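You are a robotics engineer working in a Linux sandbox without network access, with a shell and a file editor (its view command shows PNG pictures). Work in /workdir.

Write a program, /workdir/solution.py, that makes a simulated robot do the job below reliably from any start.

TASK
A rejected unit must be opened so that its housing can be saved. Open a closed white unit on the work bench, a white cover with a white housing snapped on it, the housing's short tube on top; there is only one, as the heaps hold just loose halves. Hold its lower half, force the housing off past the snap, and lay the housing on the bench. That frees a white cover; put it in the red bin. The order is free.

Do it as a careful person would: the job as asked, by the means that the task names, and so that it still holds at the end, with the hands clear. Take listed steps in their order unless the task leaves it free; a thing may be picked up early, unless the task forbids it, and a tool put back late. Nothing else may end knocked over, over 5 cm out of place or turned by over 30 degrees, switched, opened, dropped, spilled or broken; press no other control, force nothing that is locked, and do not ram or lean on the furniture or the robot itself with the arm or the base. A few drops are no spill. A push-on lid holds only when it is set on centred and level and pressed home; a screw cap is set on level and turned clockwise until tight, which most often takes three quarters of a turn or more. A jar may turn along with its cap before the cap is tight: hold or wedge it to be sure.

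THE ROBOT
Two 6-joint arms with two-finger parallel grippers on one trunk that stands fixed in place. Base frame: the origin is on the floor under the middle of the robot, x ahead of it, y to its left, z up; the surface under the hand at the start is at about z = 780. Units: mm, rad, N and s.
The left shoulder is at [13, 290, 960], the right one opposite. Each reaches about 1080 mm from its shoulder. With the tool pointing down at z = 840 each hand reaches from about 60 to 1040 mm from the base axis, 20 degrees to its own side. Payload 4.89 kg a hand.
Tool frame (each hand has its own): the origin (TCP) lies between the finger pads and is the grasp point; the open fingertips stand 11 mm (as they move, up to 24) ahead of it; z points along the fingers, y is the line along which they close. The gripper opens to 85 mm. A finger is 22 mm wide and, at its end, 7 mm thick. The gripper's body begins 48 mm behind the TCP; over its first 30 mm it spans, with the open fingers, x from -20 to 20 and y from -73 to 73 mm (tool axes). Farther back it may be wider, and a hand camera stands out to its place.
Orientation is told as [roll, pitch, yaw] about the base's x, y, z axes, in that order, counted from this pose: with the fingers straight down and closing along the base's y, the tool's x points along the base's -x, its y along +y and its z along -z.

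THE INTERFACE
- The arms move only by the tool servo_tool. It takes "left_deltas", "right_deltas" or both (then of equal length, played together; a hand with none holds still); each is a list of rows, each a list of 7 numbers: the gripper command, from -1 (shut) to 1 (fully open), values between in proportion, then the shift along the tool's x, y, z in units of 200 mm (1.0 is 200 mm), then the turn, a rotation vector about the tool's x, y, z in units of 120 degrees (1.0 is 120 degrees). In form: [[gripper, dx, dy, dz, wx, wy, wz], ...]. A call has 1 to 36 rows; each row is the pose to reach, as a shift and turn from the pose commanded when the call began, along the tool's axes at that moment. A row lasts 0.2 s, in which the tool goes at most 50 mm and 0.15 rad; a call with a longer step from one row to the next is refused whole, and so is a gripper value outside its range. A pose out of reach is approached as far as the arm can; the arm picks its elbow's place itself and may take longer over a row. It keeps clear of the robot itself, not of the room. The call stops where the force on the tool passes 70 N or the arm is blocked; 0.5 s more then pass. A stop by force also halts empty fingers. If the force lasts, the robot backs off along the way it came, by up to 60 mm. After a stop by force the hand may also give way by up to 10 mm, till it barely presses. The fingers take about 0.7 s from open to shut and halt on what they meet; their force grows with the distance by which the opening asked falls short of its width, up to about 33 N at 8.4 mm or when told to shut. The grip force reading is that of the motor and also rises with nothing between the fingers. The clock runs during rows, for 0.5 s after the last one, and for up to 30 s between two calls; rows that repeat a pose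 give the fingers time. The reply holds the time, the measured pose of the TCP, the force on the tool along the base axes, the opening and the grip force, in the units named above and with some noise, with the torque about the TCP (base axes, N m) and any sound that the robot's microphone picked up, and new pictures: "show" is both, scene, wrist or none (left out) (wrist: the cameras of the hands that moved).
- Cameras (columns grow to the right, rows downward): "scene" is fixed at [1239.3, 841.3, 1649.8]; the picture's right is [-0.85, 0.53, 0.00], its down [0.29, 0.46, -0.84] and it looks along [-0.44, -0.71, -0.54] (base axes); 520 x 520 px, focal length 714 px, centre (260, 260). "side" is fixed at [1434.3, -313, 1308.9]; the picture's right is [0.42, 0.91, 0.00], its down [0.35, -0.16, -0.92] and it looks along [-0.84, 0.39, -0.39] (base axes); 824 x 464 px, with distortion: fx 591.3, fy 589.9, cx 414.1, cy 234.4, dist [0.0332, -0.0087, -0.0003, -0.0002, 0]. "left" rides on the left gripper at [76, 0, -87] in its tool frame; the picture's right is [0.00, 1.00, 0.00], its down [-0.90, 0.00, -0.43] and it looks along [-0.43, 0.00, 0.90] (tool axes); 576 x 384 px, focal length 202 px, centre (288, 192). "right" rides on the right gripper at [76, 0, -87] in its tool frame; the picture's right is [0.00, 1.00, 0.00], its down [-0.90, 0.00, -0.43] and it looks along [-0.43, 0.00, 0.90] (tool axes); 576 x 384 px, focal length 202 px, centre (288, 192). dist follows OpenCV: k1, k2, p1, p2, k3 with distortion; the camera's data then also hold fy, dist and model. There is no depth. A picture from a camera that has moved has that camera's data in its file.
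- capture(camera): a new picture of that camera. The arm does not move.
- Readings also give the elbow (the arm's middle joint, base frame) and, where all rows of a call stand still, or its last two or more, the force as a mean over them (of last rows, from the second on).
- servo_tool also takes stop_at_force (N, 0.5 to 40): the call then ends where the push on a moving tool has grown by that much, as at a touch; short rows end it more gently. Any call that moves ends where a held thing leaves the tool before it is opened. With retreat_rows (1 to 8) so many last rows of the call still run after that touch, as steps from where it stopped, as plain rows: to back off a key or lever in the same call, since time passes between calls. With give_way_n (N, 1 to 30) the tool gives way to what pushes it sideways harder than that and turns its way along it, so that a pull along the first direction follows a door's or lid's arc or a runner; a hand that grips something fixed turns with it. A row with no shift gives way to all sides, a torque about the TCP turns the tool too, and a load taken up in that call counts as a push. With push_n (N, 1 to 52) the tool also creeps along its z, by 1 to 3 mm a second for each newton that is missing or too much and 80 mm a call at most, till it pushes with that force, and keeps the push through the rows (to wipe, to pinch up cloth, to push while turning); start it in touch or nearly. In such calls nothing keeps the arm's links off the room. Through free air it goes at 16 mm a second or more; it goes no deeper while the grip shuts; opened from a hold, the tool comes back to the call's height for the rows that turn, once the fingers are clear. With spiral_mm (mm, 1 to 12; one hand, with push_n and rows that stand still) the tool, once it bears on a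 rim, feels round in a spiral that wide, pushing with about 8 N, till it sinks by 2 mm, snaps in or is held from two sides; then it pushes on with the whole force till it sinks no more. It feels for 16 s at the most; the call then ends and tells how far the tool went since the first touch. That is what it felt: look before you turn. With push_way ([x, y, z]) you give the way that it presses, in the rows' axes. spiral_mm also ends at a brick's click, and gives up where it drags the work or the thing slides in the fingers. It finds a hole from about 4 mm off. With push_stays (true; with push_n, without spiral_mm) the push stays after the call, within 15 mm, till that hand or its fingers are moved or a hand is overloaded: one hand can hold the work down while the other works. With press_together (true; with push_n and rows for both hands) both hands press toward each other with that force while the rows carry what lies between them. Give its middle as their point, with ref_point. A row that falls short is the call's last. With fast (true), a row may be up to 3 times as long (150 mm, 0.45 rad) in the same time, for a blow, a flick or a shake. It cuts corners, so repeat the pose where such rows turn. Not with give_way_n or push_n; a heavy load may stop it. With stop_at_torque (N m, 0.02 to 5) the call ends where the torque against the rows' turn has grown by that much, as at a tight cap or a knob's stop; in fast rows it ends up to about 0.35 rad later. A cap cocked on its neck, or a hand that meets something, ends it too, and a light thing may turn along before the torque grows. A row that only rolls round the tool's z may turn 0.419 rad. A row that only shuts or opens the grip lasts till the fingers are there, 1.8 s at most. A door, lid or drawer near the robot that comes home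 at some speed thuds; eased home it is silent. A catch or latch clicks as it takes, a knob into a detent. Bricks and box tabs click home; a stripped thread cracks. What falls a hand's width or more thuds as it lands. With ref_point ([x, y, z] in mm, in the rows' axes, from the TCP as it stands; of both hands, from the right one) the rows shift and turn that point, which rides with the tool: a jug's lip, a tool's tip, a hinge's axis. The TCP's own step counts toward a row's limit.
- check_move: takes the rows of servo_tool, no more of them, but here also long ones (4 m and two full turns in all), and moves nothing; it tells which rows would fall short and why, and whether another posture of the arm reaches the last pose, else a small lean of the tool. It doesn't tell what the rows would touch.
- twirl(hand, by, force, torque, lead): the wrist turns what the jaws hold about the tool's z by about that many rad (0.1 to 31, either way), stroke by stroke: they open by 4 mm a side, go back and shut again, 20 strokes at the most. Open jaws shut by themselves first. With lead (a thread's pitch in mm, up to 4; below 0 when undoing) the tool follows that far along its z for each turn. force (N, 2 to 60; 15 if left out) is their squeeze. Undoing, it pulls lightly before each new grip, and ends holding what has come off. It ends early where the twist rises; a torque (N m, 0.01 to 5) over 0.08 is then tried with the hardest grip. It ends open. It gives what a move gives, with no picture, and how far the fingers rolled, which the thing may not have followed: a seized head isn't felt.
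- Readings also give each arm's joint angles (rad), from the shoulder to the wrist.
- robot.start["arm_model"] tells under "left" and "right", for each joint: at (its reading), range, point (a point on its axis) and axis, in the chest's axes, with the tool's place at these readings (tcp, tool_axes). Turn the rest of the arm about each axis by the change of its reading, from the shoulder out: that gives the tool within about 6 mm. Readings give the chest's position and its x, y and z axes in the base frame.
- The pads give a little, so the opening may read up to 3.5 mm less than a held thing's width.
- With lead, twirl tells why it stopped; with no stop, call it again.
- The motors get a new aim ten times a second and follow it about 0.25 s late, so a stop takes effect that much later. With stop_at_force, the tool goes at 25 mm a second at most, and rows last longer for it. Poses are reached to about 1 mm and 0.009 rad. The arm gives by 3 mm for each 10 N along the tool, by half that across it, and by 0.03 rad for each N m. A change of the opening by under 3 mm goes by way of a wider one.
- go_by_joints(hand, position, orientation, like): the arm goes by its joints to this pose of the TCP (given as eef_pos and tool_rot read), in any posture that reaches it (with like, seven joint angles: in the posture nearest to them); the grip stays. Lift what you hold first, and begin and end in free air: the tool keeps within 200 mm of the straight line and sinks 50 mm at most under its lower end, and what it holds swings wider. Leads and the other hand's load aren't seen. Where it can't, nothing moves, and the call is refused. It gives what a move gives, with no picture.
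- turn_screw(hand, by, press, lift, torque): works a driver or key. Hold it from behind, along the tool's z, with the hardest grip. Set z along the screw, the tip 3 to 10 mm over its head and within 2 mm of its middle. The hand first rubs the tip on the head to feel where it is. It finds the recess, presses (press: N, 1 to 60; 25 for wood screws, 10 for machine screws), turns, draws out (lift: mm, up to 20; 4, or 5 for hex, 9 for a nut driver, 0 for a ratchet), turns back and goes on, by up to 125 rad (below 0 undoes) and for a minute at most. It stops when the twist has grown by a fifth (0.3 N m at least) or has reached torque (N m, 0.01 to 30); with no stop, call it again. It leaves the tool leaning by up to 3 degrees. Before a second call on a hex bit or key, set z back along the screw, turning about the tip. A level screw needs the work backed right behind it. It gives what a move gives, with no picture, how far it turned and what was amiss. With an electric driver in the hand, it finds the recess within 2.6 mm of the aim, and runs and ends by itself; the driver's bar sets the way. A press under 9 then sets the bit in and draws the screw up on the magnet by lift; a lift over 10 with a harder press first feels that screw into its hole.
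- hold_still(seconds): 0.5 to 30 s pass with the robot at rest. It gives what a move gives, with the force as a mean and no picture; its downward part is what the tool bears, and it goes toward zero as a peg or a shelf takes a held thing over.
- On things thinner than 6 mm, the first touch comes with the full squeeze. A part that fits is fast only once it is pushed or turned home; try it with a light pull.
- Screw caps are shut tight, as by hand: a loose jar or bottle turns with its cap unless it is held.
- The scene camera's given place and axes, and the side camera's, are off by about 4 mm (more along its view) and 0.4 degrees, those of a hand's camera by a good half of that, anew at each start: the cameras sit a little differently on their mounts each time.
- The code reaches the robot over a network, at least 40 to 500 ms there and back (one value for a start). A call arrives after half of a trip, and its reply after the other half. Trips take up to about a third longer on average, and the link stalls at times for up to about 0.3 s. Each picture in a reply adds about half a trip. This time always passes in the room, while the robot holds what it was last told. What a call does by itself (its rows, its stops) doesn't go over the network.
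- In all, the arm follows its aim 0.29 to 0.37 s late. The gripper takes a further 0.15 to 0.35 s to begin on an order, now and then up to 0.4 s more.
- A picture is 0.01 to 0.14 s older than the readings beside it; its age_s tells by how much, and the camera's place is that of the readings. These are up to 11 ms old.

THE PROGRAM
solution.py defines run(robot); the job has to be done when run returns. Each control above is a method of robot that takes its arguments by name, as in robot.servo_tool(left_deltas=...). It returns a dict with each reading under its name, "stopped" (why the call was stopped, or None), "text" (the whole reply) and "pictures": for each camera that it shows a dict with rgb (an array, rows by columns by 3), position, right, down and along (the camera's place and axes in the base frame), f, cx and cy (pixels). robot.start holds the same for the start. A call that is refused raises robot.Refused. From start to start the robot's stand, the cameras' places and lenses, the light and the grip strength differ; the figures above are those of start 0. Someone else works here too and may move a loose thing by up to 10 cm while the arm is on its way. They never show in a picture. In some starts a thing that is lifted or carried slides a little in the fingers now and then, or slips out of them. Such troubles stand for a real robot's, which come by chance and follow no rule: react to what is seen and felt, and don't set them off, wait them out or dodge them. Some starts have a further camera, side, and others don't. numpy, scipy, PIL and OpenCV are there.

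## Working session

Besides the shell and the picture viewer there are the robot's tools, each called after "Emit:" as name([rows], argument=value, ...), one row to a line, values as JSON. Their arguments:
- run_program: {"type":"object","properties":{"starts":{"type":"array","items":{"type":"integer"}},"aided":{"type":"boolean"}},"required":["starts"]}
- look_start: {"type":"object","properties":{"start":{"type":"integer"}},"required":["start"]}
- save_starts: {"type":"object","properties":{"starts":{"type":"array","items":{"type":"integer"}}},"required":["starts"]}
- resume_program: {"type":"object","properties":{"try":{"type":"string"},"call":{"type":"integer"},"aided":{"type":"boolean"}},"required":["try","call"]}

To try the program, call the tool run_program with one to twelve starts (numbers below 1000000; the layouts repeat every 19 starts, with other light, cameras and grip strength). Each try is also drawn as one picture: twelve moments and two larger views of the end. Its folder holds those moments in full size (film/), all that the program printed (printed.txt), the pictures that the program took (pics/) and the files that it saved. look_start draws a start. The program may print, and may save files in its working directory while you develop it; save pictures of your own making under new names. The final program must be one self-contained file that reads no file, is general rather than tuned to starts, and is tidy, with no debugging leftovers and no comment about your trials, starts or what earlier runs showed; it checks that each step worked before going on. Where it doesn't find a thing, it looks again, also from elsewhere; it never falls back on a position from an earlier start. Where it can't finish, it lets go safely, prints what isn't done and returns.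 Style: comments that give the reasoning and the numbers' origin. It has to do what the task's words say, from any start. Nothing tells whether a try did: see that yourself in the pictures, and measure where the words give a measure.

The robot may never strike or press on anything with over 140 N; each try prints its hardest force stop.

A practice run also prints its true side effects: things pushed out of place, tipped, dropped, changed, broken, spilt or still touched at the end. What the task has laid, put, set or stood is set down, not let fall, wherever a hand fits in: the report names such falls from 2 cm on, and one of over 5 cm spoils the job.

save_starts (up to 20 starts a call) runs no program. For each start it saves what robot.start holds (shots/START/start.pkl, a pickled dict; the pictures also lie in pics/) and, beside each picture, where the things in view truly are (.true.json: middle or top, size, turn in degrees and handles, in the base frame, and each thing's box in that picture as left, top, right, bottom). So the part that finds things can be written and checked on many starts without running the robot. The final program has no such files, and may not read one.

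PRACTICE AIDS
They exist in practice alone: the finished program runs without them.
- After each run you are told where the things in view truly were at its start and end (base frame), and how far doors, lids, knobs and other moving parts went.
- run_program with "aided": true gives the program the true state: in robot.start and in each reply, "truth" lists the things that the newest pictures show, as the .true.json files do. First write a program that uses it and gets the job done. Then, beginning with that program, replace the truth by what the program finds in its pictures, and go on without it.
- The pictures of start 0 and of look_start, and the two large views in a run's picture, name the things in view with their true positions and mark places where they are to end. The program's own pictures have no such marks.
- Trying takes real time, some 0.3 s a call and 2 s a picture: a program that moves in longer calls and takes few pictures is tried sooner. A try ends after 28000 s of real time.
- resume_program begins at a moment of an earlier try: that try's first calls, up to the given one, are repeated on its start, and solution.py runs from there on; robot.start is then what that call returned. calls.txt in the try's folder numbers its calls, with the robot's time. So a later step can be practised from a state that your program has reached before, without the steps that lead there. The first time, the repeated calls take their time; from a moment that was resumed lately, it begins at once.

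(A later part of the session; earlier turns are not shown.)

```bash
cd /workdir; cat dev/p6_job.py
```

```text
# ---------------------------------------------------------------- the job

# Tool poses in the part frame.
# On the tube: the fingertips reach 22 mm down it, 3 mm short of the deck, and
# the camera is over the wavy end, from where it sees most of the housing.
TUBE_GRIP = pose(axes(-Z, -Y), [0, 0, 1.5])
# On the rim: from the round end, with the tips 2 mm short of the boss.  The
# 22 mm pads lie beneath the seam, with their upper edge 1.5 mm under it, so they
# bear on the cover alone.
PAD = 11.0
RIM_GRIP = pose(axes(-Y, -Z), [0, SIDE_END + 2 + fingertips(WIDTH), SEAM - 1.5 - PAD])
# These two grips are at right angles.  With the unit tipped by 45 degrees both
# hands slant down to it, each from its own side, and clear the bench.
TIPPED = axes([0, -1, 1], X)
WORK_HEIGHT = BENCH + 88    # of the mouth: the unit's lowest corner is 64 mm below it
# For a look over the bench the tool leans forward, so that the fingers hide
# less.  Hands wait at the first outlook, above the tallest things on the bench.
LOOKING = turn(Y, -30) @ DOWN
OUTLOOKS = [(440, 230), (560, 160), (380, 160), (540, 330)]
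HIGH = BENCH + 350
MATCH = 0.42        # agreement of a part in full view is 0.45 to 0.7, of other things under 0.37
OVER_LIP = BIN_LIP + 35     # the cover passes this high, as it may slide or swing lower on the way
FRICTION = 0.68     # a grip holds a pull of this share of its force reading, and slides at 0.72


class Job(Arms):
    def __init__(self, robot):
        super().__init__(robot)
        self.opened = self.housing_laid = self.cover_binned = False
        self.map = self.first_map = None    # the bench as last seen, and before any part was moved
        self.bin = None                     # its pose
        self.pinch_shift = np.zeros(3)      # what missed pinches have taught, in the part frame

    def steps_left(self):
        """The steps that can be taken next, first one that empties a hand.  Each
        begins with whatever is in the hands, and is done or raises a Setback."""
        if not self.opened:
            return [self.open_unit]
        housing = [] if self.housing_laid else [self.lay_housing]
        cover = [] if self.cover_binned else [self.bin_cover]
        return housing + cover if "right" in self.load else cover + housing

    def open_unit(self):
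        """Both hands take the unit, one by each half, and pull it apart.  After a
        setback it may have slid in the fingers, so it is always taken afresh."""
        self.part_hands()
        self.pick_up(UNIT, "right")
        self.force_apart()

    def lay_housing(self):
        """Set the housing on the bench, and see that it lies there."""
        self.part_hands()
        if "right" not in self.load:
            self.pick_up(HOUSING, "right")
        at = self.set_down("right", y=-110)     # out of the left hand's way
        at = self.find_again(HOUSING, "right", at)
        for bench_map in (self.first_map, self.map):
            bench_map.mark(apply(at, HOUSING.middle)[:2], 55, free=False)
        del self.lost[HOUSING]
        self.housing_laid = True

    def bin_cover(self):
        """Set the cover in the bin, and see that it lies there."""
        self.part_hands()
        if "left" not in self.load and not self.cover_in_bin():
            self.topple_cover()
            self.pick_up(COVER, "left")
        if "left" in self.load:
            self.put_in_bin()
            if not self.cover_in_bin():
                raise Setback("the cover is not to be seen in the bin")
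        self.cover_binned = True

    # ------------------------------------------------------------ finding

    def stand_back(self, hands=HANDS, outlook=OUTLOOKS[0]):
        """Take the hands up and out of the way, each to its own side."""
        x, y = outlook
        goals = {hand: pose(LOOKING, [x, y if hand == "left" else -y, HIGH]) for hand in hands}
        if any(gap(self.tool(hand), goal)[0] > 20 for hand, goal in goals.items()):
            for hand in hands:
                self.rise(hand, BENCH + 190)
            self.go(**goals)

    def surveys(self, hand, near=None):
        """Pictures of the bench, each time from another place: from where the
        hands are, if that is high enough, from the outlooks and from above the
        given point."""
        if min(self.tool(h)[2, 3] for h in HANDS) > HIGH + 20:
            yield [self.look(h) for h in HANDS]
        for outlook in OUTLOOKS:
            self.stand_back(outlook=outlook)
            yield [self.look(h) for h in HANDS]
            if near is not None and outlook == OUTLOOKS[0]:
                self.go(**{hand: pose(LOOKING, [min(near[0], 800) - 130, near[1], BENCH + 250])})
                yield [self.look(hand)]

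    @staticmethod
    def fit_lying(shape, views, xy):
        """The shape's best pose on the bench within 20 mm of xy, and its agreement.
        A cover on its back looks just like an upright one sunk 12 mm into the
        bench, so the fit that stays on the bench is preferred."""
        shifts = grid(range(-20, 21, 5), range(-20, 21, 5), [0])
        fits = [search(shape, views, [shape.resting(up, yaw, xy) for yaw in range(0, 360, 15)], shifts, keep=4)
                for up in shape.rests]
        return max(fits, key=lambda f: f[1] - 0.015 * abs(apply(f[0], shape.points)[:, 2].min() - BENCH))

    def recognise(self, shape, views, spots):
        """The part's pose at that one of these spots which shows it best, or None.
        The two halves have one outline, so the other must fit worse."""
        other = {COVER: HOUSING, HOUSING: COVER}.get(shape)
        for at, score in sorted((self.fit_lying(shape, views, xy) for xy in spots), key=lambda f: -f[1]):
            if score > MATCH and (other is None or score > self.fit_lying(other, views, apply(at, shape.middle))[1]):
                return at
        return None

    def find(self, shape, hand):
        """The part's pose on the bench.  So that a loose half is never taken for
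        one that has slipped, that is sought only near where it fell, and only
        where nothing white lay before."""
        near, all_views = self.lost.get(shape), []
        for views in self.surveys(hand, near):
            all_views += views
            self.map = BenchMap(all_views)
            spots = self.map.white_spots()
            if near is not None:
                spots = [xy for xy in spots
                         if np.linalg.norm(xy - near[:2]) < 300 and self.first_map.whiteness(xy) < 0.5]
            at = self.recognise(shape, views, spots[:4])
            if at is not None:
                self.map.mark(apply(at, shape.middle)[:2], 60 if shape is COVER else 70, free=True)
                self.first_map = self.first_map or copy.deepcopy(self.map)
                return at
        raise Setback(f"the {shape.name} is not to be seen")

    def find_again(self, shape, hand, at):
        """Its pose from close by, wherever it may have been moved meanwhile."""
        view, middle = self.look(hand), apply(at, shape.middle)[:2]
        spots = [xy for xy in BenchMap([view]).white_spots() if 15 < np.linalg.norm(xy - middle) < 150]
        fit = self.recognise(shape, [view], [middle] + spots[:2])
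        if fit is None:
            raise Setback(f"the {shape.name} is no longer where it was")
        # The camera may be some 5 mm off along its view; the bench's height is surer.
        height = apply(fit, shape.points)[:, 2].min() - BENCH
        return shifted(fit, view.axes[:, 2] / -view.axes[2, 2] * np.clip(height, -6, 6))

    def check_hold(self, hand, views):
        """See how the part sits in the fingers.  It may have slid along the
        pads or swung between them, and the round tube may have spun."""
        load, tool = self.load[hand], self.tool(hand)
        pads = pose(position=[0, 0, 10])
        turns = grid(range(-32, 33, 8), [-10, 0, 10]) if hand == "right" else grid(range(-96, 97, 8), [0])
        guesses = [tool @ pads @ pose(turn(Y, swing) @ turn(Z, spin)) @ inverse(pads) @ load.in_hand
                   for swing, spin in turns]
        shifts = grid(range(-12, 13, 3), [0], range(-6, 16, 3)) @ tool[:3, :3].T
        at, score = search(load.shape, views, guesses, shifts)
        # In the hand's shade a part scores less than in full view.  But the cover
        # has little shape, and a wrong pose of it may score as much.
        seen = score > (MATCH if load.shape is COVER else 0.25)
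        if seen:
            load.in_hand = inverse(tool) @ at
        return seen

    # ------------------------------------------------------------ picking up and setting down

    def tube_grasp(self, at):
        """The grasp on the tube.  A wrist at its limit may take it a little turned."""
        for spin in (0, -15, 15):
            grasp = at @ TUBE_GRIP @ pose(turn(Z, spin))
            if self.reaches("right", grasp):
                return grasp
        raise Setback("the tube is out of reach")

    def flats_grasp(self, at):
        """The grasp on a cover that lies on the bench, or None if there is no room
        for it: upright, across the flat sides and clear of the boss, the tips
        just off the bench.  Only with its camera over the round end will the
        hand fit into the bin."""
        x, y, _ = apply(at, [0, SIDE_END + 5 + PAD, SOLE])
        for spin in (0, -7, 7, -13, 13):    # the wrist misses 20 degrees of the circle
            grasp = pose(turn(Z, spin) @ axes(-Z, at[:3, 1]), [x, y, BENCH + 0.5 + fingertips(WIDTH)])
            room = room_by_bin(apply(inverse(self.bin) @ grasp, hand_points(WIDTH + 16)))
            if room > 8 and self.reaches("left", grasp):
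                return grasp
        return None

    def hover(self, shape, hand, at):
        """Look down on the part, and follow it till it is where it was last seen."""
        for _ in range(4):
            if shape is COVER:      # with the fingers above the bin's walls
                place = np.r_[apply(at, [0, 0, SOLE])[:2], BENCH + BIN_TOP[2] + 25]
                goals = [pose(turn(Z, spin) @ axes(-Z, at[:3, 1]), place) for spin in (0, -20, 20)]
                self.go(left=next((goal for goal in goals if self.reaches(hand, goal)), goals[0]))
            else:
                self.go(right=self.tube_grasp(at) @ pose(position=-70 * Z))
            before, at = at, self.find_again(shape, hand, at)
            distance, spin = gap(before, at)
            if distance < 12 and spin < 10:
                break
        return at

    def pick_up(self, shape, hand):
        """Find the part and lift it; the opening tells whether the fingers have
        it.  On their way down they clear the tube by 11 mm a side, the cover by 8."""
        width, wide_open = (WIDTH, WIDTH + 16) if shape is COVER else (TUBE, TUBE + 22)
        for laden in list(self.load):
            self.stand_back([h for h in HANDS if h not in self.load])
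            self.set_down(laden)
        self.fingers(hand, 85)
        at = self.find(shape, hand)
        self.stand_back([h for h in HANDS if h != hand and self.tool(h)[2, 3] < HIGH - 30])
        self.fingers(hand, wide_open)
        at = self.hover(shape, hand, at)
        grasp = self.flats_grasp(at) if shape is COVER else self.tube_grasp(at)
        if grasp is None:
            self.drag_clear(at)
            raise Setback("there was no room to take the cover; it has been slid into the open")
        try:
            self.go(**{hand: grasp @ pose(position=-45 * Z)})
            self.creep(hand, grasp, slack=4)
            if abs(self.fingers(hand, 0) - width) > 2:
                raise Setback(f"the fingers missed the {shape.name}")
        except Setback:
            self.fingers(hand, wide_open)
            self.draw_back(hand, 70)
            if shape is COVER and self.map.read(self.map.room(), apply(at, shape.middle)[:2]) < 75:
                self.drag_clear(self.hover(shape, hand, at))
            raise
        self.load[hand] = Load(shape, inverse(self.tool(hand)) @ at, self.opening(hand))
        self.lost.pop(shape, None)
        self.go(step=15.0, **{hand: shifted(self.tool(hand), 30 * Z)})

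    def drag_clear(self, at):
        """Slide a cover that lies too close to something into the open.  The shut
        fingers lean that way, so that their leading edge hooks into its hole."""
        hole = apply(at, [0, 0, SEAM if at[2, 2] > 0 else SOLE])
        way = self.map.way_out(apply(at, COVER.middle)[:2], 110)
        hooks = []
        for veer, camera in grid([0, -25, 25, -50, 50], [1, -1]):
            ahead = turn(Z, veer) @ unit(way)
            rotation = axes(-Z - 0.45 * ahead, camera * ahead)
            hook = pose(rotation, hole + 2 * ahead - rotation @ [camera * PAD, 0, fingertips(0)])
            room = room_by_bin(apply(inverse(self.bin) @ hook, hand_points(0)))
            if self.reaches("left", shifted(hook, 100 * Z), hook):
                hooks.append((min(room, 15) - 0.05 * abs(veer) - camera, hook))
        if not hooks:
            raise Setback("the cover is out of reach")
        hook = max(hooks, key=lambda h: h[0])[1]
        self.fingers("left", 0)
        self.go(left=shifted(hook, 125 * Z))
        self.go(step=20.0, left=shifted(hook, 30 * Z))
        try:
            touched = self.go(step=2.0, touch=3.0, left=shifted(hook, (BENCH - 4 - hole[2]) * Z))
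            if touched and self.tool("left")[2, 3] < hook[2, 3] + 12:   # higher, it is on something else
                self.lost[COVER] = hole + way
                self.go(step=5.0, push=4.0, left=shifted(self.tool("left"), way))
        finally:
            self.rise("left", BENCH + 150)

    def lowest(self, hand):
        """The height of the held part's lowest point."""
        return apply(self.held(hand), self.load[hand].shape.points)[:, 2].min()

    def lower_onto(self, hand, level):
        """Lower the held part by feel, and press it down lightly so that it
        stands when it is let go.  Tells whether that is within 15 mm of the
        level: the part may have slid unseen, or a finger may land first."""
        def with_part_at(height):
            return {hand: shifted(self.tool(hand), (height - self.lowest(hand)) * Z)}

        if self.lowest(hand) > level + 35 and self.go(step=10.0, touch=5.0, **with_part_at(level + 25)):
            return False
        if not self.go(step=3.0, touch=3.0, **with_part_at(level - 15)):
            return False
        self.play({hand: [self.tool(hand)] * 5}, push=3.0)
        return self.lowest(hand) < level + 15

    def release(self, hand):
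        """Let go, draw the hand away and return the part's pose."""
        shape, at = self.load[hand].shape, self.held(hand)
        self.lost[shape] = apply(at, shape.middle)
        self.fingers(hand, min(self.opening(hand) + 22, 85))
        self.draw_back(hand, 70)
        return at

    def set_down(self, hand, y=None):
        """Set the held part on a clear place of the bench, near the given y or
        else just below, and return its pose."""
< truncated lines 291-297 >
...  xy = self.map.clear_spot(near, enough=90)
            if hand == "right":     # held by the tube, it can be laid just as it will rest
                self.check_hold(hand, [self.look(hand)])
                rest = shape.resting(shape.rests[0], heading(self.held(hand)), xy)
                goal = shifted(rest, 30 * Z) @ inverse(self.load[hand].in_hand)
            else:
                goal = shifted(self.tool(hand), np.r_[xy - apply(self.held(hand), shape.middle)[:2], 0])
            self.go(step=25.0, **{hand: goal})
            if self.lower_onto(hand, BENCH):
                return self.release(hand)
            self.go(step=15.0, **{hand: shifted(self.tool(hand), 30 * Z)})
        raise Setback(f"the {shape.name} doesn't come to rest on the bench")

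    # ------------------------------------------------------------ opening the unit

    def present(self):
        """Bring the unit to the tipped pose with the left hand facing it, and
        return its pose as both cameras see it."""
        # The low cameras stand some 130 mm to each side of the unit.
        x, y = self.map.clear_spot([self.held("right")[0, 3] - 20, 10], enough=90, span=130)
        aim = pose(TIPPED, [x, y - 20, WORK_HEIGHT])
        self.fingers("left", 46)
        self.go(step=25.0, right=aim @ inverse(self.load["right"].in_hand))
        if gap(self.tool("left"), aim @ RIM_GRIP)[0] > 200:
            self.go(left=aim @ pose(position=[0, 170, -10]) @ RIM_GRIP)
        self.go(left=aim @ pose(position=[0, 75, -10]) @ RIM_GRIP)
        for _ in range(3):
            if not self.check_hold("right", [self.look(hand) for hand in HANDS]):
                break
            distance, spin = gap(self.held("right"), aim)
            if distance < 8 and spin < 6:
                return self.held("right")
            self.go(step=15.0, right=aim @ inverse(self.load["right"].in_hand))
        raise Setback("the unit sits badly in the fingers")

    def pinch_cover(self, at):
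        """Take the cover's rim with the left hand, and return the unit's pose as
        felt.  The rim is only 6 mm high, so half-open fingers first feel for the
        underside, between the round end and the pins."""
        def left(x, y, z):
            return at @ pose(RIM_GRIP[:3, :3], [x, y, z])

        under = SOLE - PAD
        self.go(left=left(0, 62, under - 6))
        self.creep("left", left(0, 32, under - 6))
        touched = self.go(step=1.5, touch=3.0, left=left(0, 32, under + 9))
        miss = (inverse(at) @ self.tool("left"))[2, 3] - under
        self.go(left=left(0, 32, under + miss - 4))
        if not touched or miss < -4:
            raise Setback("the cover's underside is not where it was seen")
        felt = shifted(at, miss * at[:3, 2])
        if apply(inverse(felt) @ self.tool("right"), [0, 0, fingertips(TUBE)])[2] > -15:
            raise Setback("too little of the tube is left between the pads")    # a tug may cost 11 mm
        self.fingers("left", 80)
        self.creep("left", left(*(RIM_GRIP[:3, 3] + miss * Z + self.pinch_shift)))
        width = self.fingers("left", 0)
        if abs(width - WIDTH) > 1.5:
            # Too wide is on the boss; a little narrow, on the round end; else under the rim.
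            self.pinch_shift += 2 * (Y if width > WIDTH else -Y if width > 57 else Z)
            raise Setback("the fingers missed the cover's flat sides")
        return felt

    def pull(self, n):
        """Draw the housing off along n, in steps, till the hands come apart.  The
        arms give, so that each mm adds 1.3 N.  The snap needs up to 18 N, and a
        weak grip slides at 15 N.  For a moment it holds more, so a pull that
        comes near the grips' limit ends in a short tug."""
        def spread():
            return n @ (self.tool("right")[:3, 3] - self.tool("left")[:3, 3])

        def draw(by):
            # Side forces use up friction, so give way to them: 0.3 mm a newton.
            aside = 0.3 * np.cross(n, np.cross(self.now["right_mean force"], n))
            self.play({"right": [shifted(self.tool("right"), by * n + aside)] * 3})
            return -n @ self.now["right_mean force"]

        first, force = spread(), 0.0
        limit = FRICTION * min(self.now[hand + "_grip_force"] for hand in HANDS)
        for _ in range(8):
            force = draw(min(4, (limit - force) / 1.3))
            moved = spread() - first
            if moved > 6 and force < 2.5:
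                return
            if not self.heard_pop and (force > limit - 1.3 or moved > 2):
                break
        self.load["left"].firm = False
        if draw(40) > 2.5 or self.opening("left") < WIDTH - 2:
            raise Setback("the cover slid in the fingers")

    def force_apart(self):
        """Open the unit.  However that ends, note what each hand now holds."""
        try:
            at = self.pinch_cover(self.present())
            self.load["left"] = Load(COVER, inverse(self.tool("left")) @ at, self.opening("left"))
            self.pull(at[:3, 2])
            self.opened = True
        finally:
            self.opened |= self.heard_pop
            if self.opened and "left" not in self.load:
                self.lost.setdefault(COVER, self.tool("right")[:3, 3])
            if self.opened and "right" in self.load:
                self.load["right"].shape = HOUSING
            elif self.opened:
                self.lost[HOUSING] = self.lost.pop(UNIT)
            elif "left" in self.load and "right" not in self.load:
                self.load["left"].shape = UNIT
                del self.lost[UNIT]
            else:
                self.lost.pop(COVER, None)
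                self.fingers("left", 85)

    def part_hands(self):
        """Where the hands have been working together, give each its own room.
        A rim that may have slid to the pads' very edge is not carried anywhere,
        but set down on the spot, to be taken afresh."""
        if "left" in self.load and not self.load["left"].firm:
            self.lower_onto("left", BENCH)
            self.release("left")
        if gap(self.tool("left"), self.tool("right"))[0] < 120:
            self.draw_back("right", 20 if "right" in self.load else 60)
            self.go(step=20.0, left=shifted(self.tool("left"), [0, 85, 10]))

    # ------------------------------------------------------------ the bin

    def see_bin(self):
        """Unless the bin's place is known, get it roughly from the waiting right
        hand or else in a survey."""
        self.stand_back(["right"])
        if self.bin is None:
            self.bin = find_bin([self.look("right")])
        surveys = self.surveys("left")
        while self.bin is None:
            views = next(surveys, None)
            if views is None:
                raise Setback("the red bin is not to be seen")
            self.bin = find_bin(views)

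    def bin_has_moved(self, view):
        """Take the bin's place from a close picture, and tell whether it is
        another.  Two such pictures may differ by 12 mm."""
        before, self.bin = self.bin, find_bin([view], self.bin)
        if self.bin is None:
            raise Setback("the bin is no longer where it was")
        distance, spin = gap(before, self.bin)
        return distance > 20 or spin > 6

    def plan_bin(self):
        """Left tool poses in the bin's frame, with the cover high enough to
        pass the front wall: before the bin, midway between its side walls, and
        over the place for the cover.  The jaws lie along the bin, where there is
        room for them.  The hand leans forward, to reach and to see, and away
        from its camera, to lift that over the side wall."""
        cover = apply(self.load["left"].in_hand, COVER.points[::5])
        points = np.vstack([hand_points(WIDTH + 12), cover])
        lift = (OVER_LIP - BIN_INSIDE[2]) * Z

        def best_shift(placed, xs):
            shift = max(grid(xs, range(-36, 37, 3), [0]),
                        key=lambda s: min(room_in_bin(placed + s), 25) - 0.05 * s[0] - 0.01 * abs(s[1]))
            return shift, room_in_bin(placed + shift)

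        plans = []
        for side, forward, aside in grid([-1, 1], range(10, 51, 10), range(0, 21, 5)):
            tool = pose(turn(Y, -forward) @ turn(X, side * aside) @ axes(-Z, side * Y))
            tool[2, 3] = BIN_INSIDE[2] - apply(tool, points)[:, 2].min()
            placed = apply(tool, points)
            shift, room = best_shift(placed + 5 * Z, range(-40, 11, 10))
            twist = abs(np.degrees(self.way("left", self.bin @ tool)[1][3]))
            if room > 0:
                entry = best_shift(placed + lift, shift[:1])[0]
                plans.append((0.1 * abs(forward - 20) + 0.02 * twist - min(room, 18),
                              shifted(tool, entry + lift), shifted(tool, shift + lift)))
        for _, entry, over in sorted(plans, key=lambda p: p[0]):
            gate = shifted(entry, -(BIN_TOP[0] + 115 + entry[0, 3]) * X)
            # With 15 mm to spare, as the bin's place is only roughly known.
            if self.reaches("left", *(self.bin @ p for p in (gate, shifted(over, 15 * X), shifted(over, -lift)))):
                return gate, entry, over
        raise Setback("the bin is out of reach")

    def put_in_bin(self):
        """Carry the cover in over the bin's low front wall and set it on the floor."""
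        self.see_bin()
        self.rise("left", self.tool("left")[2, 3] + BENCH + OVER_LIP - self.lowest("left"))
        gate, entry, over = self.plan_bin()
        for _ in range(4):      # till a look from there asks for no great change
            self.go(step=25.0, left=self.bin @ gate)
            view = self.look("left")
            self.check_hold("left", [view])
            self.bin_has_moved(view)
            gate, entry, over = self.plan_bin()
            distance, spin = gap(self.tool("left"), self.bin @ gate)
            if distance < 30 and spin < 15:
                break
        if max(gap(self.tool("left"), self.bin @ gate)) > 5:
            self.go(step=15.0, left=self.bin @ gate)
        self.go(step=20.0, left=self.bin @ entry)
        way_up = shifted(self.tool("left"), 60 * Z - 30 * X)
        try:
            if self.bin_has_moved(self.look("left")):
                raise Setback("the bin has been moved")
            if gap(self.tool("left"), self.bin @ over)[0] > 2:
                self.go(step=15.0, left=self.bin @ over)
            if not self.lower_onto("left", BENCH + BIN_INSIDE[2]):
                raise Setback("the hand met the bin before the cover reached its floor")
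            self.lost[COVER] = apply(self.held("left"), COVER.middle)
            self.fingers("left", WIDTH + 12)
        finally:
            self.rise("left", BENCH + over[2, 3])
            self.go(step=20.0, left=way_up)

    def lost_by_bin(self):
        """Whether the cover left the hand within about 100 mm of the bin's walls."""
        return np.linalg.norm(self.lost[COVER][:2] - self.bin[:2, 3]) < 220

    def cover_in_bin(self):
        """Look for the cover on the bin's floor, if it left the hand near it.
        A wall may hide it in one picture and glare may feign it in one, so two
        of three must agree."""
        self.see_bin()
        if not self.lost_by_bin():
            return False
        self.rise("left", BENCH + 200)
        self.fingers("left", 85)
        side = 1 if self.tool("left")[:3, 0] @ self.bin[:3, 1] > 0 else -1
        areas = []
        for x in (-180, -120, -60):
            goal = self.bin @ pose(turn(Y, -30) @ axes(-Z, side * Y), [x, -70 * side, 210])
            if self.reaches("left", goal):
                self.go(left=goal)
                view = self.look("left")
                self.bin_has_moved(view)
                areas.append(white_in_bin(view, self.bin))
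        return sum(area > 2200 for area in areas) > len(areas) / 2     # half of the cover's area

    def topple_cover(self):
        """A cover that has fallen may lean on the bin's front wall.  Push its
        foot in till its top stands above the wall, and rake that over."""
        if not self.lost_by_bin():
            return
        self.go(left=self.bin @ pose(LOOKING, [-250, 0, 210]))
        at, score = fit_leaning(self.look("left"), self.bin)
        if score < MATCH or abs(at[2, 2]) > 0.9:    # within 25 degrees of level it can be taken
            return
        points = apply(inverse(self.bin) @ at, COVER.points)
        foot, top = points[points[:, 2] < points[:, 2].min() + 15].mean(0), points[points[:, 2].argmax()]
        wall = -BIN_TOP[0]
        self.fingers("left", 0)
        if top[2] < BIN_LIP + 15:
            self.brush(LOOKING, [points[:, 0].min() - 25, foot[1], 9], [wall - 20, foot[1], 9])
        y = np.clip(top[1], -45, 45)    # between the side walls
        self.brush(axes(-Z, Y), [wall + 35, y, BIN_LIP + 2], [wall - 55, y, BIN_LIP + 2])

    def brush(self, rotation, start, end):
        """A light stroke of the shut fingertips, given in the bin's frame."""
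        first, last = (self.bin @ pose(rotation, tips - rotation[:, 2] * fingertips(0)) for tips in (start, end))
        self.go(left=shifted(first, 90 * Z))
        try:
            self.creep("left", first)
            self.go(step=5.0, touch=2.5, left=last)
        finally:
            self.draw_back("left", 110)

    # ------------------------------------------------------------ the end

    def let_go(self, hand):
        """Set what the hand holds on a clear place, or else on whatever is below it."""
        try:
            if hand in self.load:
                self.set_down(hand)
        finally:
            if hand in self.load:
                self.lower_onto(hand, BENCH)
                self.release(hand)

    def leave(self):
        """Let go of whatever is still held, and take the hands clear."""
        for step in [self.part_hands] + [lambda h=h: self.let_go(h) for h in HANDS] + [self.stand_back]:
            try:
                step()
            except (Setback, self.robot.Refused) as why:
                print("While leaving:", why)


def run(robot):
    """Take the steps till all are done, or till those left have failed too often."""
    job, patience = Job(robot), collections.defaultdict(lambda: 30)
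    while steps := [step for step in job.steps_left() if patience[step] > 0]:
        try:
            steps[0]()
        except (Setback, robot.Refused) as why:
            print("Setback:", why)
            # Ten tries a step.  A slip comes by chance, so it counts for less.
            patience[steps[0]] -= 1 if isinstance(why, Slip) else 3
    job.leave()
    steps = {"opening the unit": job.opened, "laying the housing on the bench": job.housing_laid,
             "putting the cover in the red bin": job.cover_binned}
    undone = [step for step, done in steps.items() if not done]
    print("Not done: " + ", ".join(undone) if undone else "Done: housing on the bench, cover in the red bin.")
```

```bash
cd /workdir; sed -n 286,300p dev/p6_job.py; cat dev/fault1.py dev/fault.py dev/tail.py; cat dev/pulls.sh
```

```text
        return at

    def set_down(self, hand, y=None):
        """Set the held part on a clear place of the bench, near the given y or
        else just below, and return its pose."""
        shape = self.load[hand].shape
        near = apply(self.held(hand), shape.middle)[:2]
        near[1] = near[1] if y is None else y
        for place in self.lost.values():
            self.map.mark(place[:2], 90, free=False)
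        for _ in range(3):
            xy = self.map.clear_spot(near, enough=90)
            if hand == "right":     # held by the tube, it can be laid just as it will rest
                self.check_hold(hand, [self.look(hand)])
                rest = shape.resting(shape.rests[0], heading(self.held(hand)), xy)

TAG = 'tug1'
CASES = [('pinch1', (0, 0, -3)), ('pinch1', (0, 0, 4)), ('pinch1', (0, 0, 8)), ('pinch1', (0, 0, -2.5)), ('pinch1', (0, 0, 5)), ('letgo', 'right'), ('letgo', 'left'), ('pinch1', (0, 0, 7))]

def print(*a): _dev(_t(), '>>', *a)
import os as _os
_CASES = CASES
def _next():
    for k in range(100):
        try: _os.close(_os.open(f'/tmp/fault_{TAG}_{k}', _os.O_CREAT | _os.O_EXCL)); return k
        except FileExistsError: pass
_run2 = run
def run(robot):
    case = _CASES[_next() % len(_CASES)]; _dev('CASE', case, _os.getcwd())
    kind, arg = case; once = [True]
    def first():
        r = once[0]; once[0] = False; return r
    if kind == 'pinch':
        i0 = Job.__init__
        def i1(self, robot): i0(self, robot); self.pinch_shift = np.array(arg, float)
        Job.__init__ = i1
    if kind == 'pinch1':
        c0 = Job.pinch_cover
        def c1(self, at):
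            self.pinch_shift = np.array(arg, float) * first()
            return c0(self, at)
        Job.pinch_cover = c1
    if kind == 'letgo':
        p0 = Job.pull
        def p1(self, n):
            if first():
                self.now = self.robot.servo_tool(**{arg + '_deltas': [[2 * (self.opening(arg) + 8) / 85 - 1] + [0] * 6] * 3})
                if arg == 'right':
                    self.now = self.robot.servo_tool(right_deltas=[[-0.2, 0, 0, -k * 0.05, 0, 0, 0] for k in (1, 2, 3, 3)])
                else:
                    self.now = self.robot.servo_tool(left_deltas=[[0.8, 0, 0, -k * 0.08, 0, 0, 0] for k in (1, 2, 3, 3)])
            return p0(self, n)
        Job.pull = p1
    if kind == 'find':
        f0 = Job.find
        Job.find = lambda self, s, h: shifted(f0(self, s, h), np.array(arg) * first())
    if kind == 'hover':
        h0 = Job.hover
        Job.hover = lambda self, s, h, at: shifted(h0(self, s, h, at), np.array(arg) * first())
    if kind == 'bin':
        b0 = Job.see_bin
        def b1(self):
            b0(self)
            if first(): self.bin = shifted(self.bin, arg)
        Job.see_bin = b1
    if kind == 'lean':
        u0 = Job.put_in_bin
        def u1(self):
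            if not first(): return u0(self)
            d, face, slope, y = arg
            self.see_bin(); self.rise('left', BENCH + 130)
            R = turn(Y, 90 - slope) @ axes(face * X, face * Y)
            R = R if R[2, 1] > 0 else R @ turn(Z, 180)
            p = COVER.points @ R.T; low = p[p[:, 2].argmin()]
            bx = min((850, 900, 950), key=lambda v: abs(v - self.bin[0, 3]))
            goal = pose(R, [bx - 110 - d - low[0], 115 + y, BENCH + 3 - low[2]]) @ inverse(self.load['left'].in_hand)
            self.go(left=shifted(goal, [-60, 0, 70])); self.go(step=15.0, left=shifted(goal, [0, 0, 40])); self.go(step=10.0, left=goal)
            self.lost[COVER] = apply(self.held('left'), COVER.middle)
            self.fingers('left', 80); self.fingers('left', 80); self.rise('left', BENCH + 190)
            raise Slip('stood against the wall')
        Job.put_in_bin = u1
    if kind in ('nobin', 'noplace'):
        globals()['find_bin'] = lambda *a: None
        globals()['OUTLOOKS'] = OUTLOOKS[:1]
    if kind == 'noplace':
        l0 = Job.leave
        def no(*a, **k): raise Setback('no place')
        def l1(self): BenchMap.clear_spot = no; l0(self)
        Job.leave = l1
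    if kind == 'nosnap':
        def p2(self, n): raise Setback('no snap')
        Job.pull = p2
    _run2(robot)
    if kind == 'lean' and arg[0] == 38:
        j = _J[0]; j.fingers('left', 0); bx = min((850, 900, 950), key=lambda v: abs(v - j.bin[0, 3]))
        for x in (-114, -110):
            p = pose(axes(-Z, Y), [bx + x, 115, BENCH + 80 + fingertips(0)])
            j.go(left=shifted(p, 80 * Z)); j.go(left=p); j.go(step=1.0, touch=1.5, left=shifted(p, -25 * Z))
            _dev('LIP', j.tool('left')[2, 3] - fingertips(0) - BENCH, j.now['left_ft_force']); j.rise('left', BENCH + 200)



# ======== development logging only
import pickle as _pk, time as _tm
np.set_printoptions(precision=1, suppress=True, linewidth=200)
_LOG = []; _J = []
_print = print; _F = open('dev.txt', 'w')
def _dev(*a): _print(*a, file=_F, flush=True)
def print(*a): _print(*a); _dev(_t(), '>>', *a)
def _t(): return '%5.1f' % _J[0].now['time_s']
def _wrap(obj, name, fmt):
    f = getattr(obj, name) if not isinstance(obj, dict) else obj[name]
    def g(*a, **k):
        r = f(*a, **k)
        try: s = fmt(r, *a, **k)
        except Exception as e: s = 'fmt ' + repr(e)
        if s: _dev(_t(), name, s)
        return r
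    if isinstance(obj, dict): obj[name] = g
    else: setattr(obj, name, g)
_init = Job.__init__
def _i(self, robot): _init(self, robot); _J.append(self)
Job.__init__ = _i
def _look(self, hand):
    c = self.robot.capture(camera=hand)
    r = {**{k: v for k, v in self.now.items() if k not in ('pictures', 'text', 'arm_model')}, 'pictures': c['pictures'], 'truth': c.get('truth')}
    v = View(r, hand, self.load); v.k = len(_LOG); _LOG.append({'reply': r, 'cam': hand, 'load': {h: (l.shape.name, l.in_hand) for h, l in self.load.items()}, 'fits': []}); return v
Arms.look = _look
def _s(r, shape, views, *a, **k):
    for v in views: _LOG[v.k]['fits'].append((shape.name, r[0], r[1]))
    return f"{shape.name} v{[v.k for v in views]} {r[1]:.2f} {r[0][:3,3]} n{100*r[0][:3,2]} u{100*r[0][:3,0]}"
_wrap(globals(), 'search', lambda r, *a, **k: _s(r, *a, **k) if r[1] > 0.33 else (_s(r, *a, **k), '')[1])
_wrap(globals(), "find_bin", lambda r, views, *a: f"v{[v.k for v in views]} " + ('None' if r is None else f"{r[:2,3]} {np.degrees(np.arctan2(r[1,0], r[0,0])):.1f}"))
_wrap(globals(), 'white_in_bin', lambda r, *a: str(r))
def _ch(r, s, hand, cams):
    m = s.load[hand].in_hand @ (TUBE_GRIP if hand == 'right' else RIM_GRIP)
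    return f"{hand} {r} off {m[:3,3]} rot {np.degrees(Rotation.from_matrix(m[:3,:3]).as_rotvec())}"
_wrap(Job, 'check_hold', _ch)
_wrap(Arms, 'fingers', lambda r, s, h, w: f"{h} {r}" if not w else '')
_pc = Job.pinch_cover
def _pc2(self, at):
    r = _pc(self, at); _dev(_t(), 'miss %.1f' % ((inverse(at) @ r)[2, 3]), 'tcp', (inverse(r) @ self.tool('left'))[:3, 3]); return r
Job.pinch_cover = _pc2
_wrap(Job, 'lower_onto', lambda r, s, h, l: f"{h} {r} {s.lowest(h) - l:.1f}")
_wrap(Job, 'plan_bin', lambda r, s: f"{r[1][:3,3]} {r[2][:3,3]} z{100*r[1][:3,2]} x{100*r[1][:3,0]}")
_wrap(Job, 'flats_grasp', lambda r, s, at: 'None' if r is None else f"{r[:3,3]} z{100*r[:3,2]}")
_pl = Arms.play
def _pl2(self, paths, touch=None, push=None):
    try: r = _pl(self, paths, touch, push)
    except Slip: _dev(_t(), 'lost', {k.name: v for k, v in self.lost.items()}, self.now['stopped']); raise
    if r and (_VERB or any('drag_clear' == f.name for f in __import__('traceback').extract_stack())): _dev(_t(), 'touch', [self.tool(h)[:3, 3] for h in paths], [self.now[h + '_ft_force'] for h in paths])
    if push: _dev(_t(), 'pushed', self.tool('left')[:3, 3], self.now['left_ft_force'])
    if self.now['time_s'] > 1500: raise SystemExit
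    return r
Arms.play = _pl2; _VERB = False
_wrap(Job, 'drag_clear', lambda r, s, at: f"{at[:3,3]} -> {s.lost[COVER]}")
_wrap(Job, 'hover', lambda r, s, sh, h, at: f'{sh.name} {apply(r, sh.middle)} n{100*r[:3,2]} u{100*r[:3,0]}')
_wrap(Job, 'pull', lambda r, s, at: f"pop {s.heard_pop}")
_run = run
def run(robot):
    try: _run(robot)
    finally:
        _dev('time', _t()); _pk.dump(_LOG, open('log.pkl', 'wb'))
_wrap(globals(), 'fit_leaning', lambda r, v, b: f"{r[1]:.2f} {apply(inverse(b) @ r[0], COVER.middle)} n{100*r[0][:3,2]} top {apply(inverse(b) @ r[0], COVER.points)[:,2].max():.0f}")
_pl4 = Arms.play
def _pl5(self, paths, touch=None, push=None):
    try: return _pl4(self, paths, touch, push)
    finally:
        if any('pull' == f.name for f in __import__('traceback').extract_stack()):
            n = self.now
            _dev(_t(), ' step', 'R', np.array(n.get('right_mean force', n['right_ft_force'])), 'L', np.array(n.get('left_mean force', n['left_ft_force'])), 'T', 100 * np.array(n['left_wrist_torque']), 'open', n['left_opening'], n['right_opening'], 'grip', n['left_grip_force'], 'd', self.tool('right')[:3, 3] - self.tool('left')[:3, 3], n.get('heard'))
        elif 'would' in str(self.now.get('text')) or 'short' in str(self.now.get('text')): _dev(_t(), 'TEXT', self.now['text'][:300].replace('\n', ' '))
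Arms.play = _pl5
#!/bin/bash
for d in $(ls -d runs/$1_* | sort -t t -k3 -n); do echo "== $d $(tail -1 $d/dev.txt)"; python - $d <<'PY'
import sys,re,numpy as np
out=[];g=''
for l in open(sys.argv[1]+'/dev.txt'):
    if ' step ' in l:
        R=np.array(re.search(r'R \[(.*?)\]',l).group(1).split(),float); g=g or re.search(r'grip ([\d.]+)',l).group(1)
        out.append('%.0f%s'%((R[1]-R[2])/2**.5,'*(%s)'%re.search(r'open ([\d.]+)',l).group(1) if 'pop' in l else ''))
    elif '>>' in l: out.append('['+l.split('>> ')[1].strip().replace('Setback: ','').replace('the ','').replace('slipped out of','slip').replace(' hand','')[:46]+']')
    elif 'lower_onto' in l: out.append('v'+l.split()[2][0]+l.split()[3][0]+l.split()[4])
print(g,' '.join(out))
PY
done
```

```bash
cd /workdir; cat dev/p1_geo.py dev/p2_shape.py
```

```text
"""Open the rejected unit: save its housing, put its cover in the red bin.

The right hand lifts the unit by the housing's tube and tips it by 45 degrees,
low over a clear part of the bench.  The left hand pinches the cover's rim from
the side and the right hand draws the housing off.  The housing is laid on the
bench and the cover is set down on the floor of the bin.

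The parts are located by fitting their edges in the hand cameras' pictures.
Units are mm, N and degrees; a pose is a 4 x 4 matrix in the base frame.
"""
import collections
import copy
import itertools

import cv2
import numpy as np
from scipy import ndimage, optimize
from scipy.spatial.transform import Rotation

X, Y, Z = np.eye(3)
BENCH = 780.0                       # height of the bench top, as given
SHOULDER = 290.0                    # y of the left shoulder, as given
REACH = 1040.0                      # of a hand that points down, as given
DOWN = np.diag([-1.0, 1.0, -1.0])   # tool axes at roll = pitch = yaw = 0
HANDS = ("left", "right")


class Setback(Exception):
    """A step didn't work.  The job goes on from the state that it left."""


class Slip(Setback):
    """A part has fallen out of the fingers."""


# ---------------------------------------------------------------- geometry

def unit(v):
    v = np.asarray(v, float)
    return v / np.maximum(np.linalg.norm(v, axis=-1, keepdims=True), 1e-9)


def turn(axis, degrees):
    return Rotation.from_rotvec(unit(axis) * np.radians(degrees)).as_matrix()


def angle(a, b):
    """Degrees between two directions."""
    return np.degrees(np.arccos(np.clip(unit(a) @ unit(b), -1, 1)))


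def axes(z, x):
    """Axes with the given z, and with x as near the given one as can be."""
    z = unit(z)
    y = unit(np.cross(z, x))
    return np.column_stack([np.cross(y, z), y, z])


def pose(rotation=np.eye(3), position=(0, 0, 0)):
    m = np.eye(4)
    m[:3, :3], m[:3, 3] = rotation, position
    return m


def shifted(m, by):
    return pose(m[:3, :3], m[:3, 3] + by)


def apply(m, points):
    return np.asarray(points, float) @ m[:3, :3].T + m[:3, 3]


def inverse(m):
    return pose(m[:3, :3].T, -m[:3, :3].T @ m[:3, 3])


def heading(m):
    """Degrees by which its x is turned about the vertical."""
    return np.degrees(np.arctan2(m[1, 0], m[0, 0]))


def gap(a, b):
    """Distance and angle between two poses."""
    spin = Rotation.from_matrix(a[:3, :3].T @ b[:3, :3]).magnitude()
    return np.linalg.norm(a[:3, 3] - b[:3, 3]), np.degrees(spin)


def grid(*ranges):
    return np.array(list(itertools.product(*ranges)), float)


# ---------------------------------------------------------------- the parts
# Part frame: the origin is the middle of the tube's mouth, z points out of the
# tube, y toward the body's round end, x across its two flat sides.  The sizes
# were triangulated from close pictures of the parts.

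WIDTH = 64.0        # across the flat sides, alike for housing and cover
TUBE = 25.4         # the opening of fingers that hold the tube
DECK = -25.5        # the housing's top face
SEAM = -34.4        # where housing and cover meet
SOLE = -40.6        # the cover's underside: its rim is only 6 mm high
SIDE_END = -10.8    # y at which a screw boss ends the free part of one flat side
BOSSES = [(-35.7, -34.4), (-35.7, -13.7), (-24.3, 25.7), (35.4, -44.6),
          (35.4, -39.0), (27.9, 21.9)]
CUP = (19.4, 28.8)  # a shallow cup on the housing, beside the tube
CUP_BOSSES = [(10.2, 40.6), (26.4, 41.2), (33.4, 24.2)]
PINS = [(-20.8, -32.4, -53.2), (20.4, -32.4, -53.2), (-20.5, 2.8, -53.2),
        (11.5, 19.3, -46.8)]    # under the cover: x, y, and z of the tip


def circle(centre, radius):
    a = np.linspace(0, 2 * np.pi, max(8, int(2.5 * radius)), endpoint=False)
    return np.asarray(centre) + radius * np.column_stack([np.cos(a), np.sin(a)])


def body_outline(inset=0.0):
    """A half circle, two flat sides and a wavy end, which may be set in."""
    a = np.linspace(0, np.pi, 41)
    r = WIDTH / 2
    x = np.linspace(-r, r, 27)
    y = np.interp(x, [-32, -28, -22, -15, -8, 0, 15, 21, 26, 32],
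                  [-35.5, -39.5, -42.3, -44.2, -45.2, -45.6, -45.2, -46, -47.6, -49.7]) + inset
    return np.vstack([r * np.column_stack([np.cos(a), np.sin(a)]),
                      np.linspace([-r, 0], [-r, y[0]], 15)[1:-1],
                      np.column_stack([x, y]),
                      np.linspace([r, y[-1]], [r, 0], 21)[1:-1]])


def peg(centre, radius, low, high, top_radius=None):
    foot = circle(centre, radius)
    return foot, centre + (foot - centre) * (top_radius or radius) / radius, low, high


class Shape:
    """A part as a union of upright blocks (lower outline, upper outline, low,
    high) less some hollows, with points along the edges that a camera may see."""

    CELL = 0.5
    CORNER = np.array([-45.0, -56.0, -58.0])
    CELLS = np.array([180, 210, 124])

    def __init__(self, name, blocks, hollows, rests):
        self.name = name
        self.rests = unit(rests)    # the ways it can lie: 'up' in the part frame
        self.solid = np.zeros(self.CELLS[::-1], np.uint8)
        edges = []
        for sign, group in ((1, blocks), (-1, hollows)):
            for lower, upper, low, high in group:
                self._fill(lower, upper, low, high, sign > 0)
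                edges += self._edges(lower, upper, low, high, sign)
        self.points, self.along, self.outward, self.before, self.after = (
            np.concatenate(e) for e in zip(*edges))
        self.box = np.array([self.points.min(0) - 6, self.points.max(0) + 6])
        self.middle = self.box.mean(0)

    def _fill(self, lower, upper, low, high, value):
        for k in range(self.CELLS[2]):
            t = (self.CORNER[2] + k * self.CELL - low) / (high - low)
            if 0 <= t <= 1:
                cells = (lower + t * (upper - lower) - self.CORNER[:2]) / self.CELL
                cv2.fillPoly(self.solid[k], [np.round(cells).astype(np.int32)], int(value))

    @staticmethod
    def _edges(lower, upper, low, high, sign):
        """Rims always show as edges.  An upright line shows only where the wall
        turns away from the eye, so the normals before and after it are kept."""
        n = len(lower)
        foot, head = np.c_[lower, np.full(n, low)], np.c_[upper, np.full(n, high)]
        never = np.zeros((n, 3))
        edges = []
        for rim, up in ((foot, -Z), (head, Z)):
            along = unit(np.roll(rim, -1, 0) - np.roll(rim, 1, 0))
            edges.append((rim, along, sign * np.cross(along, Z) + up, never, never))
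        if sign > 0:
            after = np.cross(unit(np.roll(foot, -1, 0) - foot), Z)
            before = np.roll(after, 1, 0)
            for z in np.arange(low + 1.5, high - 1, 2.5):
                line = foot + (head - foot) * (z - low) / (high - low)
                edges.append((line, unit(head - foot), unit(before + after), before, after))
        return edges

    def seen_from(self, eye):
        """Indices of the edge points in sight from a place in the part frame."""
        rays = unit(eye - self.points)
        keep = np.flatnonzero((rays * self.before).sum(1) * (rays * self.after).sum(1) <= 0)
        first = self.points[keep] + 0.9 * self.outward[keep]
        reach = np.r_[0:12:1.0, 12:90:2.0]
        cells = (first[:, None] + rays[keep, None] * reach[:, None] - self.CORNER) / self.CELL
        i, j, k = np.clip(np.round(cells).astype(int), 0, self.CELLS - 1).transpose(2, 0, 1)
        return keep[~self.solid[k, j, i].any(1)]

    def resting(self, up, yaw, xy):
        """Its pose lying on the bench, with its middle over xy."""
        rotation = turn(Z, yaw) @ axes(up, X).T
        x, y, _ = rotation @ self.middle
        return pose(rotation, [xy[0] - x, xy[1] - y, BENCH - (self.points @ up).min()])


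def make_shapes():
    def bosses(low, high):
        return [peg(b, 2.7, low, high) for b in BOSSES]

    def slot(x):
        side = np.linspace(-26.4, -20.4, 4)
        ring = np.vstack([np.c_[np.full(4, x + 0.9), side], np.c_[np.full(4, x - 0.9), side[::-1]]])
        return ring, ring, DECK - 1, DECK

    top = [(body_outline(), body_outline(0.5), SEAM, DECK),
           peg((0, 0), 13.0, DECK, 0, 12.3), peg(CUP, 13.0, -28.0, -19.8)]
    top += [peg(b, 2.5, -26.5, -19.8) for b in CUP_BOSSES]
    top_hollows = [peg((0, 0), 10.5, DECK, 0), peg(CUP, 11.4, -24.0, -19.8), slot(-29.4), slot(29.2)]
    bottom = [(body_outline(11.0), body_outline(), SOLE, SEAM)]     # chamfered at the wavy end
    bottom += [peg((x, y), 1.2, z, SOLE, 2.0) for x, y, z in PINS]
    hole = [peg((0, 0), 9.6, SOLE, SEAM)]
    on_pins = (-0.137, -0.165, 0.977)   # on two long pins and the short one
    return (Shape("unit", top + bottom + bosses(-37.2, -30.8), top_hollows + hole, [on_pins]),
            Shape("housing", top + bosses(SEAM, -30.8), top_hollows, [Z]),
            Shape("cover", bottom + bosses(-37.2, SEAM), hole, [on_pins, -Z]))


UNIT, HOUSING, COVER = make_shapes()
```

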